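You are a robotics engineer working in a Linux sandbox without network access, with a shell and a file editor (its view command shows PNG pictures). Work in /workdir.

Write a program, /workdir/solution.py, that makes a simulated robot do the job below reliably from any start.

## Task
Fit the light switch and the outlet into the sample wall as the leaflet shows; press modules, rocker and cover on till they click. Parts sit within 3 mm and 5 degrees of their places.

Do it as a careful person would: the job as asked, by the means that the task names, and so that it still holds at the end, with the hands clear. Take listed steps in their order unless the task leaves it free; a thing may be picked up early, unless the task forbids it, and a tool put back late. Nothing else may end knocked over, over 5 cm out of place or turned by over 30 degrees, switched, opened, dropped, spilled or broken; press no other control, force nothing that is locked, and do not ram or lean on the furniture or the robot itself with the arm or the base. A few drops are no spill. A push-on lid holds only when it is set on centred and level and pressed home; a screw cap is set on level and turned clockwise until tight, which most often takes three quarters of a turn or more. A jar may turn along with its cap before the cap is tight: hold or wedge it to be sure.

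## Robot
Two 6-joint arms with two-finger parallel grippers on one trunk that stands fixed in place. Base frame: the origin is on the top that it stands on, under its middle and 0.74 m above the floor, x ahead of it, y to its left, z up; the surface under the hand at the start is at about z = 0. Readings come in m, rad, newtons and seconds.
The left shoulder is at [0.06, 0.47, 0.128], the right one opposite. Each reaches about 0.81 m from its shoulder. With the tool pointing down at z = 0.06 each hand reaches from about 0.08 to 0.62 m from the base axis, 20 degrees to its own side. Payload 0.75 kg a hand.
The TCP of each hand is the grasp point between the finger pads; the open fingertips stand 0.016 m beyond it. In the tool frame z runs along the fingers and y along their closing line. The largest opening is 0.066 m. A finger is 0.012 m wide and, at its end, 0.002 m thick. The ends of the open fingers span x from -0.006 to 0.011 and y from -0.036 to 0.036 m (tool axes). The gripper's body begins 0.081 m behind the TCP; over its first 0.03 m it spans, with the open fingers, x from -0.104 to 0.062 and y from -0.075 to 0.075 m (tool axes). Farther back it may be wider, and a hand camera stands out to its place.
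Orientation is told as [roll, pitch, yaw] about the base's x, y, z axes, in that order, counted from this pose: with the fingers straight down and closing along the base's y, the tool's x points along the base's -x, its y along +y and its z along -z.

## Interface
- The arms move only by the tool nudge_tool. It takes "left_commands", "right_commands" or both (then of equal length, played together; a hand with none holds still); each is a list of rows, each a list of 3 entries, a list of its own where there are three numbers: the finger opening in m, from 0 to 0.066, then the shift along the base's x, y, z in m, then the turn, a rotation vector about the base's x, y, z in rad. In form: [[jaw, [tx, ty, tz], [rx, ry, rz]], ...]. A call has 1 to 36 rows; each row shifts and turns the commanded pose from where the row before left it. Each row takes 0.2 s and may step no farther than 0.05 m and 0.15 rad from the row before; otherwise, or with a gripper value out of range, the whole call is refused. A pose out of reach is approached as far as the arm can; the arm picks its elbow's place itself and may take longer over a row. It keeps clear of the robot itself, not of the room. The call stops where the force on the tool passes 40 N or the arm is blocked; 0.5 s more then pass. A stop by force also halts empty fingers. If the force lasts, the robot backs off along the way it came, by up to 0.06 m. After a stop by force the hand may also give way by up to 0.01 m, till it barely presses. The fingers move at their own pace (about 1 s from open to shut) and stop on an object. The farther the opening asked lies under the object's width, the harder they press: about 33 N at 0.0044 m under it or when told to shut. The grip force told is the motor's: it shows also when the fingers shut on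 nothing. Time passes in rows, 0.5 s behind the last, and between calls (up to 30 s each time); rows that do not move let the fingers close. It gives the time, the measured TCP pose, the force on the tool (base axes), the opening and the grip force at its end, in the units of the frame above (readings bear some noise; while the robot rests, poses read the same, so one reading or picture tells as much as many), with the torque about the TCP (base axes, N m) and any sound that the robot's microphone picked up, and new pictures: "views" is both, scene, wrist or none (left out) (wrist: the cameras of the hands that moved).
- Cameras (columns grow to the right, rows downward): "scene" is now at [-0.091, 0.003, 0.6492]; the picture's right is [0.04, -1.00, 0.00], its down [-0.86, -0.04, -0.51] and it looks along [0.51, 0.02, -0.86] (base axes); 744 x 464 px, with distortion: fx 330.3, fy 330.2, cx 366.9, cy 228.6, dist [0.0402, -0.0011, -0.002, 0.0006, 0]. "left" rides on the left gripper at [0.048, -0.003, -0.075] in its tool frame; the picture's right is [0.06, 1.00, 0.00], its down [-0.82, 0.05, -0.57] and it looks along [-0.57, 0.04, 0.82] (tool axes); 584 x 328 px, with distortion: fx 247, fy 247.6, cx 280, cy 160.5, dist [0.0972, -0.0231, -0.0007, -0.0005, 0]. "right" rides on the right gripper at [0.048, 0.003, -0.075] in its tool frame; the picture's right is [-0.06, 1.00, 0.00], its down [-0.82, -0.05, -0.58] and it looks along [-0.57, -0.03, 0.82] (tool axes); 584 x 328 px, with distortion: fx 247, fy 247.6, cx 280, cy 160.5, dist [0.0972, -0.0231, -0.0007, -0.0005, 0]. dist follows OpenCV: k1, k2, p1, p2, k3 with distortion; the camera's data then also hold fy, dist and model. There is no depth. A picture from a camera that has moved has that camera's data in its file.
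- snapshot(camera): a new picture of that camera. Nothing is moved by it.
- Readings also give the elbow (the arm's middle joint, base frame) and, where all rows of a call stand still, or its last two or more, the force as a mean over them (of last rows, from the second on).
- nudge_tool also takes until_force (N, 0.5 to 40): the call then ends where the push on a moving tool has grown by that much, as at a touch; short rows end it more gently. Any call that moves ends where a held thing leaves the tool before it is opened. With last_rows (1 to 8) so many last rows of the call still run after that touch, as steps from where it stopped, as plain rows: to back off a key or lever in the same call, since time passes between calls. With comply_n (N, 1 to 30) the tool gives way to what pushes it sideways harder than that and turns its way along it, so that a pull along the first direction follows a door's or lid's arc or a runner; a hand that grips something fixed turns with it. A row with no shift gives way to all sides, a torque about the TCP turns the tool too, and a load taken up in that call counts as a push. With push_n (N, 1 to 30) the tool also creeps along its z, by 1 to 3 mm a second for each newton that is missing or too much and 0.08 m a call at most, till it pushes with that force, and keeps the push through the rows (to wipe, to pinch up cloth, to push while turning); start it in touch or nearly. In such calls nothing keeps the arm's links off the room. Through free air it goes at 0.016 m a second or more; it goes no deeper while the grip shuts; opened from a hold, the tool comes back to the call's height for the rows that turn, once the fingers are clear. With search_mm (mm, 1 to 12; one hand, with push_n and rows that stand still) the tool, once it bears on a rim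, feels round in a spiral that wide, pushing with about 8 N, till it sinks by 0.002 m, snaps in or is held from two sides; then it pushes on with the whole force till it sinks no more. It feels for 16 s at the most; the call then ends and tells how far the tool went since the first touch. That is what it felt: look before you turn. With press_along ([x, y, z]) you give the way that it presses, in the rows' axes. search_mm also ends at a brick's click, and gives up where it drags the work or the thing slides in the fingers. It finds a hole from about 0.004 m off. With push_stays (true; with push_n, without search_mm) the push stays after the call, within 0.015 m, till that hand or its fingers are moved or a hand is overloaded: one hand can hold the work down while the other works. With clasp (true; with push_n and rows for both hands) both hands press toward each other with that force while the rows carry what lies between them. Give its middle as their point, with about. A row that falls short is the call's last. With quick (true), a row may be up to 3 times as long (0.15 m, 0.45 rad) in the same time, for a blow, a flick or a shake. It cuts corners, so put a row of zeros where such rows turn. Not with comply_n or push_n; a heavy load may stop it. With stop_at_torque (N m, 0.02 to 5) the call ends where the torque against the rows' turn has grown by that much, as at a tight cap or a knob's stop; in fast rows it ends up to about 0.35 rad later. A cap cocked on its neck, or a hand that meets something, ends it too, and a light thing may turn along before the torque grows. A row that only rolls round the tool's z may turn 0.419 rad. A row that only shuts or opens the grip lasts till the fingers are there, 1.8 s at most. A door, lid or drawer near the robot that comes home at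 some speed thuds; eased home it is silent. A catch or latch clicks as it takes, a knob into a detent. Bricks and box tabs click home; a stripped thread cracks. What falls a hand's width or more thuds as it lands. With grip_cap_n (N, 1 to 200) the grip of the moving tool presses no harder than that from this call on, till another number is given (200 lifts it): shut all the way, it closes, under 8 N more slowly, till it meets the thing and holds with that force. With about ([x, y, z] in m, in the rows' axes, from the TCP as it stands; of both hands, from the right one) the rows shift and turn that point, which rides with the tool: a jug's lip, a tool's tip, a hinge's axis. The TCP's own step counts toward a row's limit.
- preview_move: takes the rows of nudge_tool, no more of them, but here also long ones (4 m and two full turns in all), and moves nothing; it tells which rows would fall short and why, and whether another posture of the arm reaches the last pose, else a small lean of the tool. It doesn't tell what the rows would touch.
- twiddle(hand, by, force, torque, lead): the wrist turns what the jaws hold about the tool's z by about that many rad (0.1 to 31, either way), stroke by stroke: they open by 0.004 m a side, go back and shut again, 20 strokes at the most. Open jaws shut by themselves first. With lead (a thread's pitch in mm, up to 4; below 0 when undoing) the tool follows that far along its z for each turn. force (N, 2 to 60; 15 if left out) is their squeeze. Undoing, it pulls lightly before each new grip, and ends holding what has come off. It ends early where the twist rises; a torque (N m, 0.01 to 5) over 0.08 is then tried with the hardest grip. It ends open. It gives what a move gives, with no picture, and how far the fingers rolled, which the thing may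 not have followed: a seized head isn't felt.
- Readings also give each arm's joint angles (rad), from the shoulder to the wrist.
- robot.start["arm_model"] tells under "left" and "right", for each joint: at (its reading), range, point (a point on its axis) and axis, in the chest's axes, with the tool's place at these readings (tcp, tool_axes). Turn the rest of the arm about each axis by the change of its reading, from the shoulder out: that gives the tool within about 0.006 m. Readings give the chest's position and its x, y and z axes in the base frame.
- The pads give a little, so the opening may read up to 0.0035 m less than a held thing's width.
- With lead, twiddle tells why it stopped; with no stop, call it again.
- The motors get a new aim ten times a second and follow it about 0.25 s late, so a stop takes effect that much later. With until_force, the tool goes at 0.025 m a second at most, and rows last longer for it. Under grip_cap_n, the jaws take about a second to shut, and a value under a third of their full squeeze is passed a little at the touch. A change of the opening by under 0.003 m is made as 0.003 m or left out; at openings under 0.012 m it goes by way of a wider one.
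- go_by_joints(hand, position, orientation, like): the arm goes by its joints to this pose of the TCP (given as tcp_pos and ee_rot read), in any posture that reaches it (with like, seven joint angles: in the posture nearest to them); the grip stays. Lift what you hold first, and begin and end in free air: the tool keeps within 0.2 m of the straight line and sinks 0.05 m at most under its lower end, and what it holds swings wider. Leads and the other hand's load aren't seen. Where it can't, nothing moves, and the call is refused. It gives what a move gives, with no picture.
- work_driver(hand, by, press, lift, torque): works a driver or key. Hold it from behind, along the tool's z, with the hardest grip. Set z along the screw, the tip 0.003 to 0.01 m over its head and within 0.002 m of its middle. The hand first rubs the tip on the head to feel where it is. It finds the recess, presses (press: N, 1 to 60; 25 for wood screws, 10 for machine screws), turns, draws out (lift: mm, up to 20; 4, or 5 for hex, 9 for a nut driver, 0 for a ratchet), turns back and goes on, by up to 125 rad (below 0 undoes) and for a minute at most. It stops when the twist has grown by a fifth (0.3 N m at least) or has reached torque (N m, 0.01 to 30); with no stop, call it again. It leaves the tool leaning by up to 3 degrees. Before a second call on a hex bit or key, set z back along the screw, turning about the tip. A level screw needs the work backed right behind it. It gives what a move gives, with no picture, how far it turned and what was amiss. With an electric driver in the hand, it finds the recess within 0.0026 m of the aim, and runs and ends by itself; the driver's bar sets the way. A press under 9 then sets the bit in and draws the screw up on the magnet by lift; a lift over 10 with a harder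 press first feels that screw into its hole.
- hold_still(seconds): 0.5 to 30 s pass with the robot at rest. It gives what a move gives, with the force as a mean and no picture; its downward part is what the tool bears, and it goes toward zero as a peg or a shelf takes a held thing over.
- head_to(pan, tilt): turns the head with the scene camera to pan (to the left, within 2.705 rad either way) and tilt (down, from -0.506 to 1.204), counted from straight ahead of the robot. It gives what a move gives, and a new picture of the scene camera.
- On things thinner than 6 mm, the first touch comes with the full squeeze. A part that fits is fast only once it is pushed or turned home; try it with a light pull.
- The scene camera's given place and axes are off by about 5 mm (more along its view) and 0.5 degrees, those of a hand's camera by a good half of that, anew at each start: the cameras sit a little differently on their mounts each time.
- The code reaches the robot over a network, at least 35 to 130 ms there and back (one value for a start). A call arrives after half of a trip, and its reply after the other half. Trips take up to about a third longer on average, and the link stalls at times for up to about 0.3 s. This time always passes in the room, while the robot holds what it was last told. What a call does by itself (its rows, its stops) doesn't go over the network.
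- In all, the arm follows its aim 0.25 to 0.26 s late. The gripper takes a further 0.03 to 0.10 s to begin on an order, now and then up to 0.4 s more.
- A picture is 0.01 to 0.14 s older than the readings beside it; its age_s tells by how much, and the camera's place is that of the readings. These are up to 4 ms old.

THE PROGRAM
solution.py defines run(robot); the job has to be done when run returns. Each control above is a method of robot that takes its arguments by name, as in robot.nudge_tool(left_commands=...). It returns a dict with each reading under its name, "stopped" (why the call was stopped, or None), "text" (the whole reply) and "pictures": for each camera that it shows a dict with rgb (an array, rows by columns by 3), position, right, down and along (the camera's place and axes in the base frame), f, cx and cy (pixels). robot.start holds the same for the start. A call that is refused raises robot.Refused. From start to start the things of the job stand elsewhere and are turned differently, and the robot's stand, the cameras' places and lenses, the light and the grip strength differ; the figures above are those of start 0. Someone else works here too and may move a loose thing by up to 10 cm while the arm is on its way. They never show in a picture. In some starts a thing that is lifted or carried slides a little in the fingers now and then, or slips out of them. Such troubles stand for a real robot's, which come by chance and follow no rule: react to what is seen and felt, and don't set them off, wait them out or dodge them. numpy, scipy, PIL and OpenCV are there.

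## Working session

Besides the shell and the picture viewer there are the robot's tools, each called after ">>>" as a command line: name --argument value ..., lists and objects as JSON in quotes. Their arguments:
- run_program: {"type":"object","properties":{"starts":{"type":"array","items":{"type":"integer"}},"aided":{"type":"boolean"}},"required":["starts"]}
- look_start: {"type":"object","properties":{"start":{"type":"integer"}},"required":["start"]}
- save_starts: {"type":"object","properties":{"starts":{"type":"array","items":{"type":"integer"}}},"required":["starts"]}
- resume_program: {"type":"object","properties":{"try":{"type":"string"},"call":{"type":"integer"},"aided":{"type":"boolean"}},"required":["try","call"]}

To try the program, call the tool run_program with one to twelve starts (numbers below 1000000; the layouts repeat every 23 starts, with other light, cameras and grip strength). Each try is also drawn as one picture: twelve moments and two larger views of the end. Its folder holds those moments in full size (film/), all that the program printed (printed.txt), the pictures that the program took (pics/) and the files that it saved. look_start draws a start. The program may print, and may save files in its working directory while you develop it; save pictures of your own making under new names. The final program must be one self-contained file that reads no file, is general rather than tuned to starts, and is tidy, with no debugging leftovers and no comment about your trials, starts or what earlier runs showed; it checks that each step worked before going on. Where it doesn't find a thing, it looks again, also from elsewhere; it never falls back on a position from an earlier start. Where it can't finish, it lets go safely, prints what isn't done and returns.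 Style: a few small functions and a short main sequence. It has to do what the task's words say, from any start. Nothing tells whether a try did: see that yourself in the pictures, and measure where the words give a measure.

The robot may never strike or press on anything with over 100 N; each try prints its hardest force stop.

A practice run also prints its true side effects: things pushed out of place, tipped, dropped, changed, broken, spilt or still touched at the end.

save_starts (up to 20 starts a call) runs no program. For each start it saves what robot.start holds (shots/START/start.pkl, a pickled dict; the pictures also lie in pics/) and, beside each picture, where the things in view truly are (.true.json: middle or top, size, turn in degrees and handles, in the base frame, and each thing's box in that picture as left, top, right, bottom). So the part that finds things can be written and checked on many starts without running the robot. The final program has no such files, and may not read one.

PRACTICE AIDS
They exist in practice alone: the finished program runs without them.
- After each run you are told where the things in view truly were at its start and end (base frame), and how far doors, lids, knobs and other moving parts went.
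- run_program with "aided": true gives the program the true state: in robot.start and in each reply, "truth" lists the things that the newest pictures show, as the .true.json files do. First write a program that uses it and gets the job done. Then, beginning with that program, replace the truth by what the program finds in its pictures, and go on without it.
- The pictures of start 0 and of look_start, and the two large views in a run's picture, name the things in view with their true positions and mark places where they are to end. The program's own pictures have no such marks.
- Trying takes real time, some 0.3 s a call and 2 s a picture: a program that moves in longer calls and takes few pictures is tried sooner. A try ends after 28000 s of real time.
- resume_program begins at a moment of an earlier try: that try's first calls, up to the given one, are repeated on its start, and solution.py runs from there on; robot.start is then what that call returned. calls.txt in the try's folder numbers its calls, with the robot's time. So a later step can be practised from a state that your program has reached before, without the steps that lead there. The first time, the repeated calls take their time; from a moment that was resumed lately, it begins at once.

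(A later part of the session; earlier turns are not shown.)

```bash
cd /workdir && wc -l src/*.py && cat dev/build.sh && ls runs | tail -20
```

```text
  279 src/a_geom.py
  272 src/b_vision.py
  259 src/c_hand.py
  217 src/d_bench.py
  491 src/e_steps.py
 1518 total
#!/bin/bash
# build.sh [experiment]  -> solution.py with dev logging ; build.sh final -> clean
cd /workdir
if [ "$1" = final ]; then cat src/[a-z]_*.py | grep -v '#D$' > solution.py; else cat src/[a-z]_*.py $1 dev/hook.py > solution.py; fi
python3 -m py_compile solution.py
026_start13
026_start14
026_start15
026_start16
026_start17
026_start18
026_start19
026_start20
026_start21
026_start22
027_start12
028_start10
028_start13
028_start14
028_start15
028_start17
028_start22
029_start0
030_start14
030_start17
```

```bash
cd /workdir && cat src/a_geom.py src/b_vision.py
```

```text
"""Fit the light switch and the outlet into the sample wall, in the leaflet's order.

The scene camera finds the things roughly. All fine work is steered by the hand
cameras: outlines of the wall and the parts are fitted to each picture, so a part
is lined up with its seat whatever the arm's own readings say.
Poses are 4 x 4 matrices in metres; the shapes below are given in millimetres.
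"""
from contextlib import suppress
from dataclasses import dataclass, replace
from itertools import product, takewhile

import cv2
import numpy as np
from numpy.linalg import inv, norm
from scipy.spatial.transform import Rotation

MM, DEG, QUARTER = 1e-3, np.pi / 180, np.pi / 2


class Trouble(Exception):
    """A step did not work out and has to be tried afresh."""


class Stopped(Trouble):
    """The robot ended a move early."""


# ---------------------------------------------------------------- poses

def pose(position=(0, 0, 0), yaw=0.0, turn=None):
    T = np.eye(4)
    T[:3, 3] = position
    T[:3, :3] = Rotation.from_rotvec((0, 0, yaw) if turn is None else turn).as_matrix()
    return T


def up(height):
    return pose((0, 0, height))


def apply(T, points):
    return points @ T[:3, :3].T + T[:3, 3]


def turn_of(T):
    return Rotation.from_matrix(T[:3, :3]).as_rotvec()


def yaw_of(T):
    return np.arctan2(T[1, 0] - T[0, 1], T[0, 0] + T[1, 1])


def tilt_of(T):
    return np.arccos(min(T[2, 2], 1.0))


def wrap(angle, period=2 * np.pi):
    return (angle + period / 2) % period - period / 2


def levelled(T, height):
    return pose((T[0, 3], T[1, 3], height), yaw_of(T))


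def difference(a, b):
    """Shift and turn, in base axes, that lead from pose a to pose b."""
    return np.r_[b[:3, 3] - a[:3, 3], turn_of(b @ inv(a))]


def displaced(T, change):
    """Pose T after a shift and a turn in base axes."""
    return pose(T[:3, 3] + change[:3], turn=change[3:]) @ pose(turn=turn_of(T))


# ---------------------------------------------------------------- shapes
# An edge point is a row: place, direction (the inside lies to its left), the range
# of slants at which it shows (above 0: seen from its outside), and how the inside
# differs from the outside in brightness and blueness.

ALWAYS, FACING, AVERTED = (-99, 99), (0, 99), (-99, 0)
BLUER, WARMER, DARKER, BRIGHTER, RED, BRASS = (0, 1), (0, -1), (-1, 0), (1, 0), (-1, -0.5), (0.5, -0.5)


def line(a, b, contrast, shows=ALWAYS, step=2.0):
    a, b = np.array(a, float), np.array(b, float)
    count = max(int(norm(b - a) / step), 1)
    places = a + np.outer((np.arange(count) + 0.5) / count, b - a)
    return np.c_[places * MM, np.tile([*(b - a) / norm(b - a), *shows, *contrast], (count, 1))]


def rectangle(half, z, contrast, shows=ALWAYS, at=(0, 0), corner=3.0, step=2.0):
    (w, h), (x, y), c = half, at, corner
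    sides = [(c - w, -h, w - c, -h), (w, c - h, w, h - c), (w - c, h, c - w, h), (-w, h - c, -w, c - h)]
    return np.vstack([line((x + x0, y + y0, z), (x + x1, y + y1, z), contrast, shows, step)
                      for x0, y0, x1, y1 in sides])


def slab(half, bottom, top, contrast, **options):
    """Outline of a block: the lower edges of its near sides, the upper of its far ones."""
    return np.vstack([rectangle(half, bottom, contrast, FACING, **options),
                      rectangle(half, top, contrast, AVERTED, **options)])


def trough(half, top, valley, contrast, shows):
    """Outline of a square top that dips to a valley along x."""
    h, near_top = half, top - (top - valley) * 3 / half
    sides = [((3 - h, -h, top), (h - 3, -h, top)), ((h, 3 - h, near_top), (h, 0, valley)),
             ((h, 0, valley), (h, h - 3, near_top))]
    return np.vstack([line(*np.multiply(ends, (s, s, 1)), contrast, shows) for s in (1, -1) for ends in sides])


def circle(radius, z, contrast, at=(0, 0), count=12):
    angles = np.arange(count) * 2 * np.pi / count
    c, s = np.cos(angles), np.sin(angles)
    return np.c_[(at[0] + radius * c) * MM, (at[1] + radius * s) * MM, np.full(count, z * MM),
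                 -s, c, np.tile([0, *ALWAYS, *contrast], (count, 1))]


def block(half, bottom, top, at=(0, 0)):
    return np.array([[at[0] - half[0], at[1] - half[1], bottom], [at[0] + half[0], at[1] + half[1], top]]) * MM


def box_area(w, h, x0=0):
    """Area of a box, or of the two boxes at -x0 and x0."""
    return lambda x, y: (abs(abs(x) - x0) < w) & (abs(y) < h)


def band_area(w, h, width):
    return lambda x, y: box_area(w + width, h + width)(x, y) & ~box_area(w, h)(x, y)


def ring(outer, inner, bottom, top):
    """Blocks round an oblong well."""
    (w, h), (x, y) = np.subtract(outer, inner) / 2, np.add(outer, inner) / 2
    bars = [bar for side in (1, -1) for bar in (((outer[0], h), (0, side * y)), ((w, outer[1]), (side * x, 0)))]
    return [block(half, bottom, top, at) for half, at in bars]


@dataclass(eq=False)
class Thing:
    """Its x runs along the wall's long side when it is fitted; z = 0 is its foot."""
    name: str
    half: tuple             # half length and width
    top: float              # height
    rim: list               # edges against the background, with their contrast on wood
    marks: list             # edges within it
    blocks: list            # its body
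    patches: list           # (colour, area) as seen from above
    foot: list = ()         # more rim edges, which vanish once it is fitted
    key: list = ()          # edges that tell its x from its y
    grip_z: float = 0       # height of the fingertips on it
    grip_widths: tuple = ()  # width between the fingers along its y and its x, 0 if unfit
    seat: tuple = ()        # place of its foot on the wall
    entry: float = 0        # height over the seat at which it meets the opening's rim
    hover: float = 0        # height over the seat at which it is lined up
    lean: tuple = (0, 0)    # its slope along x and y, in degrees, that lets one corner enter first
    push: float = 0         # steps of force, in N, that slide that corner up against the opening's sides
    depth: float = 0        # how far past the rim it goes while it is held
    room: float = 11        # how far the fingers may open beside it in its seat
    press_at: tuple = ()    # opening and height of the fingertips that press it till it clicks
    back: "Thing" = None    # the same thing upside down

    @property
    def faces(self):
        return (self, self.back) if self.back else (self,)

    @property
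    def turns(self):
        """The turns about its middle that leave its outline the same, but may be told apart."""
        return (0, QUARTER) if self.key else (0,)

    @property
    def corners(self):
        return np.array(list(product(*zip(np.min(self.blocks, (0, 1)), np.max(self.blocks, (0, 1))))))

    def edges(self, on_wood=True):
        rim = np.vstack([*self.rim, *self.foot])
        rim[:, 8:] *= on_wood
        return np.vstack([rim, *self.marks, *self.key])


WALL_HEIGHT = 0.0525
BAYS = ((-35.5, 0), (35.5, 0))
LETTERING = (
    [line((x + s * 0.95, -58 - s * 2.5, 0), (x + s * 0.95, -58 + s * 2.5, 0), DARKER, step=1.6)
     for x in (-38.65, -32.95, -18.25, -12.25, 21.8, 27.5, 33.15, 38.65, 46.25, 56.75) for s in (-1, 1)]
    + [line((x + 3, -53.6, 0), (x - 3, -53.6, 0), DARKER, step=1.2) for x in (-32.9, 33.1, 48.7, 56.7)])
SLOTS = [rectangle((6, 1.4), 27.7, DARKER, at=(0, y), corner=0.5) for y in (-30.1, 30.1)]
MODULE_BACK = Thing(
    "module's back", (35, 35), 36,
    rim=[slab((35, 35), 8.3, 9, BLUER, corner=4)], marks=[], key=[slab((25.7, 22.7), 9, 32.8, DARKER, corner=4)],
    blocks=[block((35, 35), 8.3, 9), block((25.7, 22.7), 0, 33)], patches=[("dark", box_area(21, 18))],
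    grip_z=17, grip_widths=(46, 0))
ROCKER_BACK = Thing(
    "rocker's back", (27.5, 27.5), 11,
    rim=[rectangle((27.5, 27.5), 11, BLUER)], marks=[], key=[rectangle((24.5, 23.5), 11, DARKER)],
    blocks=[block((27.5, 27.5), 0, 11)], patches=[("neutral", box_area(26, 26))], grip_z=1, grip_widths=(55, 55))
COVER_BACK = Thing(
    "cover's back", (27.5, 27.5), 20,
    rim=[rectangle((27.5, 27.5), 9.2, BLUER)], marks=[circle(20, 18.8, BRIGHTER, count=40)],
    key=[rectangle((24.5, 23.5), 9.2, DARKER)], blocks=[block((27.5, 27.5), 0, 9.2), block((14, 14), 0, 18)],
    patches=[("neutral", box_area(26, 26))], grip_z=1, grip_widths=(55, 55))
MODULE = dict(half=(35, 35), top=36, rim=[slab((35, 35), 27, 27.7, BLUER, corner=4)], back=MODULE_BACK,
              grip_z=28.4, grip_widths=(46, 48), entry=26, hover=31, depth=4)

WALL = Thing(
    "wall", (120, 75), 0,
    rim=[slab((119.8, 74.9), -12.5, 0, BLUER, step=4)],
    marks=[*[rectangle((26.4, 23.4), 0, RED, at=bay, corner=5) for bay in BAYS], *LETTERING,
           *[circle(3.8, 0, DARKER, (x, y)) for x in (-103.1, 103.1) for y in (-50, 50)]],
    blocks=[block((120, 75), -WALL_HEIGHT / MM, 0)],
    patches=[("pale", band_area(68, 30, 42)), ("red", box_area(22, 16, 35.5)), ("wood", band_area(126, 81, 10))])
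SWITCH = Thing(
    "switch module", **MODULE, seat=(-35.5, 0, -26.1), press_at=(2, 36),
    marks=[slab((23.9, 23), 27.7, 34.6, BLUER)], key=[rectangle((11.1, 14.1), 36, WARMER, corner=2), *SLOTS],
    blocks=[block((35, 35), 26.5, 27.7), block((24, 23), 0, 35)],
    patches=[("blue", band_area(14, 14, 8)), ("neutral", band_area(25, 25, 7)), ("wood", band_area(40, 40, 8))])
OUTLET = Thing(
    "outlet module", **MODULE, seat=(35.5, 0, -26.1), press_at=(2, 19.8),
    marks=[slab((24, 23), 27.7, 35.1, DARKER)],
    key=[*[circle(3.5, 19.8, BRASS, (x, 0), 16) for x in (-9.5, 9.5)], *SLOTS],
    blocks=[*ring((35, 35), 23, 26.5, 27.7), *ring((24, 23), 17.5, 0, 35)],
    patches=[("dark", box_area(21, 21)), ("neutral", band_area(25, 25, 7)), ("wood", band_area(40, 40, 8))])
FRAME = Thing(
    "frame", (76, 40.5), 10.5,
    rim=[slab((76, 40.4), 0, 10.2, BLUER, corner=5, step=3)],
    foot=[rectangle(half, z, WARMER, shows, at=bay) for bay in BAYS for half, z, shows in
          (((24.5, 23.5), 0, AVERTED), ((24.5, 23.5), 2.1, FACING), ((27.9, 27.9), 10.5, (0.65, 99)))],
    marks=[rectangle((27.9, 27.9), 10.5, DARKER, (-99, 0.2), at=bay) for bay in BAYS],
    blocks=[*ring((76, 40.5), (63.5, 28), 0, 10.5), block((7.5, 28), 0, 10.5),
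            *ring((64, 28), (60, 23.5), 0, 2.6), block((11, 28), 0, 2.6)],
    patches=[("neutral", band_area(65, 30, 9)), ("neutral", box_area(6, 28)), ("wood", box_area(18, 18, 35.5)),
             ("wood", band_area(84, 48, 8))],
    grip_z=4.8, grip_widths=(0, 15), seat=(0, 0, 1.8), entry=7.1, hover=14.5, lean=(0.8, 2), push=0.7,
    depth=4, room=4)
ROCKER = Thing(
    "rocker", (27.5, 27.5), 11,
    rim=[trough(27.5, 11, 9.05, BLUER, AVERTED)], foot=[rectangle((27.5, 27.5), 0, BLUER, FACING)],
    marks=[trough(27.5, 11, 9.05, BRIGHTER, (0.4, 99))],
    key=[rectangle((15.1, 0.8), 9.6, RED, corner=0.5)], blocks=[block((27.5, 27.5), 0, 9.5)],
    patches=[("pale", box_area(15, 15)), ("pale", band_area(17, 17, 8)), ("wood", band_area(33, 33, 8))],
    grip_z=4.5, grip_widths=(55, 55), seat=(-35.5, 0, 4), entry=8.3, hover=16, lean=(-3, -3), push=1.2,
    depth=2, press_at=(20, 11), back=ROCKER_BACK)
COVER = Thing(
    "cover", (27.5, 27.5), 20,
    rim=[rectangle((27.5, 27.5), 20, BLUER, AVERTED)], foot=[rectangle((27.3, 27.3), 10.8, BLUER, FACING)],
    marks=[rectangle((27.5, 27.5), 20, BRIGHTER, (0.4, 99)), circle(19.1, 20, DARKER, count=40)],
    key=[circle(2.5, 2, DARKER, (x, 0), 10) for x in (-9.5, 9.5)],
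    blocks=[*ring((27.5, 27.5), 18.5, 11, 20), block((17, 17), 0, 1)],
    patches=[("grey", box_area(12, 12)), ("pale", band_area(19, 19, 7)), ("wood", band_area(33, 33, 8))],
    grip_z=13.5, grip_widths=(55, 55), seat=(35.5, 0, -6), entry=7.3, hover=20, depth=1.5, press_at=(44, 20),
    back=COVER_BACK)
PARTS = (SWITCH, OUTLET, FRAME, ROCKER, COVER)
BACKS = (MODULE_BACK, ROCKER_BACK, COVER_BACK)


def wall_with(parts):
    """The wall with these parts in their seats, as one thing."""
    marks, blocks = list(WALL.marks), []
    for part in parts:
        covered = FRAME in parts and part in (SWITCH, OUTLET)
        edges = np.vstack(part.key) if covered else replace(part, foot=()).edges(on_wood=False)
        marks.append(edges + np.r_[part.seat, np.zeros(7)] * MM)
        blocks += [corners + np.array(part.seat) * MM for corners in part.blocks]
    return replace(WALL, marks=marks, blocks=blocks)


def finger_edges(opening):
    """Outline of the fingertips from the hand camera; x points away from the camera."""
    edges = []
    for side in (1, -1):
        y = opening / MM / 2
        for ends, step in ((((-3.5, y, 0), (3.5, y, 0)), 0.5),
                           (((5.7, y + 0.2, 2), (15.6, y + 2.9, 30)), 2),
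                           (((-9.55, y + 10.6, 22), (-5.4, y + 2.4, 2)), 1.5)):
            a, b = (np.array(ends) * (1, side, 1))[::side]
            edges.append(line(a, b, DARKER, step=step))
    return np.vstack(edges)


# ---------------------------------------------------------------- seeing

def tones(colours):
    """Brightness and blueness on a log scale, which shadows and colour casts only shift."""
    c = np.maximum(colours, 0) + 8
    return np.stack([np.log(c.mean(-1)), np.log(c[..., 2] / c[..., 0])], -1)


def hidden(points, eye, blocks, margin):
    """Which points have one of the blocks, grown by a margin, between them and the eye."""
    result = np.zeros(len(points), bool)
    ray = eye - points + 1e-9
    for low, high in blocks:
        a, b = (low - (margin, margin, 0) - points) / ray, (high + margin - points) / ray
        result |= np.maximum(a, b).min(1) > np.maximum(np.minimum(a, b).max(1), 0.004)
    return result


def camera_pose(picture):
    T = pose(picture["position"])
    axes = np.transpose([picture["right"], picture["down"], picture["along"]])
    T[:3, :3] = Rotation.from_matrix(axes).as_matrix()
    return T


class View:
    """A picture with its camera; `blind` marks pixels that must not be trusted."""

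    def __init__(self, picture, camera=None):
        self.pose = camera_pose(picture) if camera is None else camera
        self.image = cv2.GaussianBlur(picture["rgb"].astype(np.float32), (0, 0), 0.7)
        self.focus = np.array([picture["f"], picture.get("fy", picture["f"])])
        self.centre = np.array([picture["cx"], picture["cy"]])
        self.lens = picture.get("dist", np.zeros(5))
        self.size = np.array(self.image.shape[1::-1])
        self.blind = np.ones(self.image.shape[:2], np.uint8)
        self.blind[3:-3, 3:-3] = 0

    def pixels(self, T, points):
        """Pixels of points that are given in the frame T."""
        p = apply(inv(self.pose) @ T, points)
        x, y = (p[..., i] / np.maximum(p[..., 2], 1e-3) for i in (0, 1))
        k1, k2, p1, p2, k3 = self.lens
        r = np.minimum(x * x + y * y, 2.5)
        gain = 1 + r * (k1 + r * (k2 + r * k3))
        return self.centre + self.focus * np.stack([x * gain + 2 * p1 * x * y + p2 * (r + 2 * x * x),
                                                    y * gain + 2 * p2 * x * y + p1 * (r + 2 * y * y)], -1)

    def lookup(self, layer, pixels):
        index = np.clip(pixels + 0.5, 0, self.size - 1).astype(int)
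        return layer[index[..., 1], index[..., 0]]

    def colours(self, pixels):
        grid = pixels.astype(np.float32)
        return cv2.remap(self.image, grid[..., 0], grid[..., 1], cv2.INTER_CUBIC, borderMode=cv2.BORDER_REPLICATE)

    def ignore(self, T, corners, margin=4):
        """Distrust the pixels of the convex body with these corners."""
        hull = cv2.convexHull(np.clip(self.pixels(T, corners), -4000, 4000).astype(np.int32))
        cv2.fillPoly(self.blind, [hull], 1)
        cv2.polylines(self.blind, [hull], True, 1, 2 * margin)

    def outline(self, T, edges):
        """Pixels of edge points, with the directions along and out of the edge."""
        at = self.pixels(T, edges[:, :3])
        along = self.pixels(T, edges[:, :3] + 1e-4 * edges[:, 3:6]) - at
        along /= norm(along, axis=1, keepdims=True) + 1e-12
        return at, along, np.c_[-along[:, 1], along[:, 0]]

    def visible(self, T, edges, blocks=(), cover=None):
        """Which edge points should show; `cover` is a (thing, pose) that may hide them."""
        points, eye = edges[:, :3], (inv(T) @ self.pose)[:3, 3]
        slant = np.cross(eye - points, edges[:, 3:6])[:, 2] / (eye - points)[:, 2]
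        seen = (edges[:, 6] <= slant) & (slant <= edges[:, 7]) & ~hidden(points, eye, blocks, -0.6 * MM)
        if cover:
            into = inv(cover[1])
            seen &= ~hidden(apply(into @ T, points), (into @ self.pose)[:3, 3], cover[0].blocks, 1.5 * MM)
        return seen & (self.lookup(self.blind, self.pixels(T, points)) == 0)


def contrast_of(step, edges):
    """How well steps of tone agree with the contrast that each edge should have."""
    return np.where(edges[..., 8:].any(-1), (step * edges[..., 8:]).sum(-1), 0.8 * norm(step, axis=-1))


def match_edges(view, T, edges, reach):
    """For each edge point, the step of the right contrast within `reach` pixels of it."""
    at, along, out = view.outline(T, edges)
    offsets = np.arange(-reach - 2, reach + 2.01, 0.5)
    across = at[:, None] + out[:, None] * offsets[:, None]
    profile = np.mean([view.colours(across + k * along[:, None]) for k in (-1, 0, 1)], 0)
    slope = norm(profile[:, 4:-2] - profile[:, 2:-4], axis=2)
    before, here, after = slope[:, :-2], slope[:, 1:-1], slope[:, 2:]
    tone = tones(profile)
    contrast = contrast_of(tone[:, :-8] - tone[:, 8:], edges[:, None])
    offsets = offsets[4:-4]
    score = np.minimum(contrast, 0.6) * np.sqrt(here) * np.exp(-(offsets / reach) ** 2)
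    score *= (here >= before) & (here > after) & (here > 2.5) & (contrast > 0.12)
    best = np.arange(len(edges)), score.argmax(1)
    bend = np.minimum(before[best] - 2 * here[best] + after[best], -1e-6)
    offset = offsets[best[1]] + 0.25 * (before[best] - after[best]) / bend
    return at + out * offset[:, None], out, score[best] > 0


@dataclass
class Fit:
    pose: np.ndarray
    seen: np.ndarray        # edge points that should show
    found: np.ndarray       # those that do, within a pixel
    spread: np.ndarray      # uncertainty of the shift and the turn

    def share_of(self, points, least):
        """Share of these edge points that are found, counting on at least so many to show."""
        return self.found[points].sum() / max(self.seen[points].sum(), least)

    @property
    def share(self):
        return self.share_of(slice(None), 30)


def fit_edges(view, edges, guess, doubt, blocks=(), cover=None, reaches=(6, 4, 2.5, 2), pivot=0.0):
    """Refine a pose until the edges lie on the picture's; `doubt` is the guess's, in mm and degrees."""
    stiffness = np.diag(1 / (np.array(doubt) * np.repeat([MM, DEG], 3)) ** 2)
    centre, T = up(pivot), guess
    found, normal = np.zeros(len(edges), bool), stiffness

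    def moved(change):
        return T @ centre @ pose(change[:3], turn=change[3:]) @ inv(centre)

    for reach in reaches:
        seen = view.visible(T, edges, blocks, cover)
        if not seen.any():
            break
        target, out, matched = match_edges(view, T, edges[seen], reach)
        index, target, out = np.flatnonzero(seen)[matched], target[matched], out[matched]

        def miss(place):
            return ((view.pixels(place, edges[index, :3]) - target) * out).sum(1)

        for narrowing in (1, 1.5, 2, 2.5):
            error = miss(T)
            slopes = np.transpose([miss(moved(d)) - error for d in np.eye(6) * 1e-5]) / 1e-5
            scale = max(0.4 * reach / narrowing, 0.4)
            weight = (2 * scale * (1 + (error / scale) ** 2)) ** -2.0
            drift = difference(np.eye(4), inv(guess @ centre) @ T @ centre)
            normal = slopes.T @ (slopes * weight[:, None]) + stiffness
            T = moved(-np.linalg.solve(normal, slopes.T @ (weight * error) + stiffness @ drift))
        found[:] = False
        found[index] = abs(miss(T)) < 1
    return Fit(T, seen, found & seen, np.sqrt(np.diag(inv(normal))))


def search_edges(view, edges, guess, span, rise, turn=0, count=1):
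    """The few distinct poses on a grid round the guess at which the edges have the most contrast."""
    edges = edges[::len(edges) // 120 + 1]
    tone = cv2.GaussianBlur(tones(view.image), (0, 0), 1.5)
    steps = [np.arange(-(reach // 2), reach // 2 + 1) * 2 * MM for reach in (span, span, rise)]
    shifts = np.stack(np.meshgrid(*steps), -1).reshape(-1, 3)
    turned = [guess @ pose(yaw=yaw * 2 * DEG) for yaw in range(-(turn // 2), turn // 2 + 1)]
    scores = []
    for T in turned:
        out = 3.5 * view.outline(T, edges)[2]
        at = view.pixels(T, edges[:, :3] + shifts[:, None])
        contrast = contrast_of(view.lookup(tone, at - out) - view.lookup(tone, at + out), edges)
        scores.append((np.clip(contrast, -0.1, 0.5) * (view.lookup(view.blind, at) == 0)).sum(1))
    scores, best = np.array(scores), []
    for _ in range(count):
        k, i = np.unravel_index(scores.argmax(), scores.shape)
        best.append(turned[k] @ pose(shifts[i]))
        scores[:, norm(shifts - shifts[i], axis=1) < 3.5 * MM] = -np.inf
    return best


def track(view, thing, guess, doubt=(4, 4, 4, 2, 2, 3), span=0, rise=0, turn=6, cover=None, on_wood=True):
    """Fit a thing near its guessed pose; if that fails, search over `span` and `rise` mm and `turn` degrees."""
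    edges = thing.edges(on_wood)

    def fit(start):
        return fit_edges(view, edges, start, doubt, thing.blocks, cover, pivot=thing.top * MM)

    fits = [fit(guess)]
    if span and fits[0].share < 0.9:
        shown = edges[view.visible(guess, edges, thing.blocks, cover)]
        fits += map(fit, search_edges(view, shown, guess, span, rise, turn, count=4) if len(shown) else [])
    best = max(fits, key=lambda f: f.share + 0.05 * (f is fits[0]))
    return max(best, fit(best.pose), key=lambda f: f.share) if best.share < 0.9 else best


CELL = 0.0025
TABLE = np.stack(np.meshgrid(np.arange(-0.12, 0.62, CELL), np.arange(-0.64, 0.64, CELL), [0.0]), -1)[:, :, 0]


def colour_maps(view, at):
    """How much each of these pixels is of each kind of colour, judged against the table's wood."""
    known = view.lookup(view.blind, at) == 0
    colours = np.maximum(view.colours(np.clip(at, -1, view.size)), 0)
    tone = np.dstack([tones(colours), np.log(colours + 8) @ (-0.5, 1, -0.5)])
    warm = known & (abs(tone[..., 1] + 0.72) < 0.27) & (tone[..., 0] > 4)
    bright, blue, green = np.moveaxis(tone - (np.median(tone[warm], 0) if warm.any() else 0), -1, 0)

    def above(value, limit, blur):
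        return np.clip((value - limit) / blur + 0.5, 0, 1) * known

    neutral = above(blue, 0.22, 0.2)
    plain = neutral * above(-blue, -0.68, 0.15)
    return {"wood": above(-abs(blue), -0.22, 0.2), "red": above(-blue, 0.3, 0.2), "blue": above(blue, 0.66, 0.2),
            "neutral": neutral, "pale": plain * above(bright, 0.1, 0.25), "grey": plain * above(-bright, -0.25, 0.2),
            "dark": above(-bright, 0.15, 0.25) * above(blue, 0.12, 0.2) * above(-blue, -0.72, 0.15),
            "plaster": plain * above(green, -0.038, 0.02)}


def spot(view, thing, base=0.0, allowed=True):
    """Best place for a thing's colour patches in a picture, as (score, pose)."""
    maps = colour_maps(view, view.pixels(up(base + 0.85 * thing.top * MM), TABLE))
    reach = np.ceil((np.hypot(*thing.half) + 22) * MM / CELL)
    x, y = np.meshgrid(*[np.arange(-reach, reach + 1) * CELL / MM] * 2)
    yaws = np.arange(-135, -44, 3) if thing is WALL else np.arange(0, 180, 5) if thing is FRAME else np.arange(0, 90, 6)
    best = (0.0, None)
    for yaw in yaws * DEG:
        score = np.ones(TABLE.shape[:2]) * allowed
        for colour, area in thing.patches:
            inside = area(x * np.cos(yaw) + y * np.sin(yaw), y * np.cos(yaw) - x * np.sin(yaw))
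            score *= cv2.filter2D(maps[colour].astype(np.float32), -1, inside / np.float32(inside.sum()),
                                  borderType=cv2.BORDER_CONSTANT)
        if score.max() > best[0]:
            best = (score.max(), up(base) @ pose(TABLE.reshape(-1, 3)[score.argmax()], yaw))
    return best


def hunt(view, thing, middle, spread):
    """Poses, however tilted, that suit a thing's colours and edges best, within `spread` of the pose `middle`."""
    random = np.random.default_rng(0)
    maps = colour_maps(view, np.dstack(np.meshgrid(*map(np.arange, view.size))))
    spots = np.c_[random.uniform(-1, 1, (2000, 2)) * thing.half, np.full(2000, 0.9 * thing.top)]
    patches = [(maps[colour] * (1 - maps["plaster"]), spots[area(*spots.T[:2])][:20] * MM)
               for colour, area in thing.patches if colour != "wood"]
    tone = cv2.GaussianBlur(tones(view.image), (0, 0), 1.5)
    edges = random.permutation(thing.edges(on_wood=False))[:80]
    inside, outside = (edges[:, :3] + np.cross(edges[:, 3:6], (0, 0, side * MM)) for side in (-1.6, 1.6))
    top = np.array((0, 0, thing.top * MM))

    def judge(cloud):
        """Scores of guesses; each is the place of the thing's top, its tilt and its yaw."""
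        turns = Rotation.from_rotvec(cloud[:, 3:] * (1, 1, 0)) * Rotation.from_rotvec(cloud[:, 3:] * (0, 0, 1))

        def sample(layer, points):
            placed = (points - top) @ turns.inv().as_matrix() + cloud[:, None, :3]
            return view.lookup(layer, view.pixels(up(0), placed))

        sight = turns.inv().apply(view.pose[:3, 3] - cloud[:, :3])
        within = (abs(apply(inv(middle), cloud[:, :3] - turns.apply(top / 2))) < spread).all(1)
        contrast = contrast_of(sample(tone, inside) - sample(tone, outside), edges)
        return (np.clip(contrast, 0, 0.3).mean(1) * np.prod([sample(*patch).mean(1) for patch in patches], 0)
                * within * (sight[:, 2] > 0.45 * norm(sight, axis=1)))

    count = 30000
    places = apply(middle, random.uniform(-1, 1, (10 * count, 3)) * spread) + top / 2
    likely = cv2.GaussianBlur(patches[0][0], (0, 0), 10) * (view.blind == 0) + 1e-9
    weights = view.lookup(likely, view.pixels(up(0), places))
    yaw = random.uniform(0, np.pi, count)
    axis = yaw + QUARTER * random.integers(4, size=count) + random.normal(size=count) * random.choice([0.05, 1], count)
    tilt = random.random(count) * random.choice([25 * DEG, 100 * DEG], count)
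    cloud = np.c_[random.choice(places, count, p=weights / weights.sum()), tilt * np.cos(axis), tilt * np.sin(axis), yaw]
    for keep, stride in zip(np.geomspace(400, 24, 12).astype(int), np.geomspace(1.2, 0.2, 12)):
        cloud = cloud[np.argsort(-judge(cloud))]
        distinct = np.unique(cloud // (0.012, 0.012, 1, 20 * DEG, 20 * DEG, 99), axis=0, return_index=True)[1]
        cloud = cloud[np.sort(distinct)[:keep], None]
        steps = random.normal(size=(len(cloud), 24, 6)) * stride * np.repeat((4 * MM, 6 * DEG), 3)
        cloud = np.hstack([cloud, cloud + steps])
        cloud = cloud[np.arange(len(cloud)), judge(cloud.reshape(-1, 6)).reshape(len(cloud), -1).argmax(1)]
    return [pose(guess[:3], turn=(*guess[3:5], 0)) @ pose(-top, guess[5]) for guess in cloud]
```

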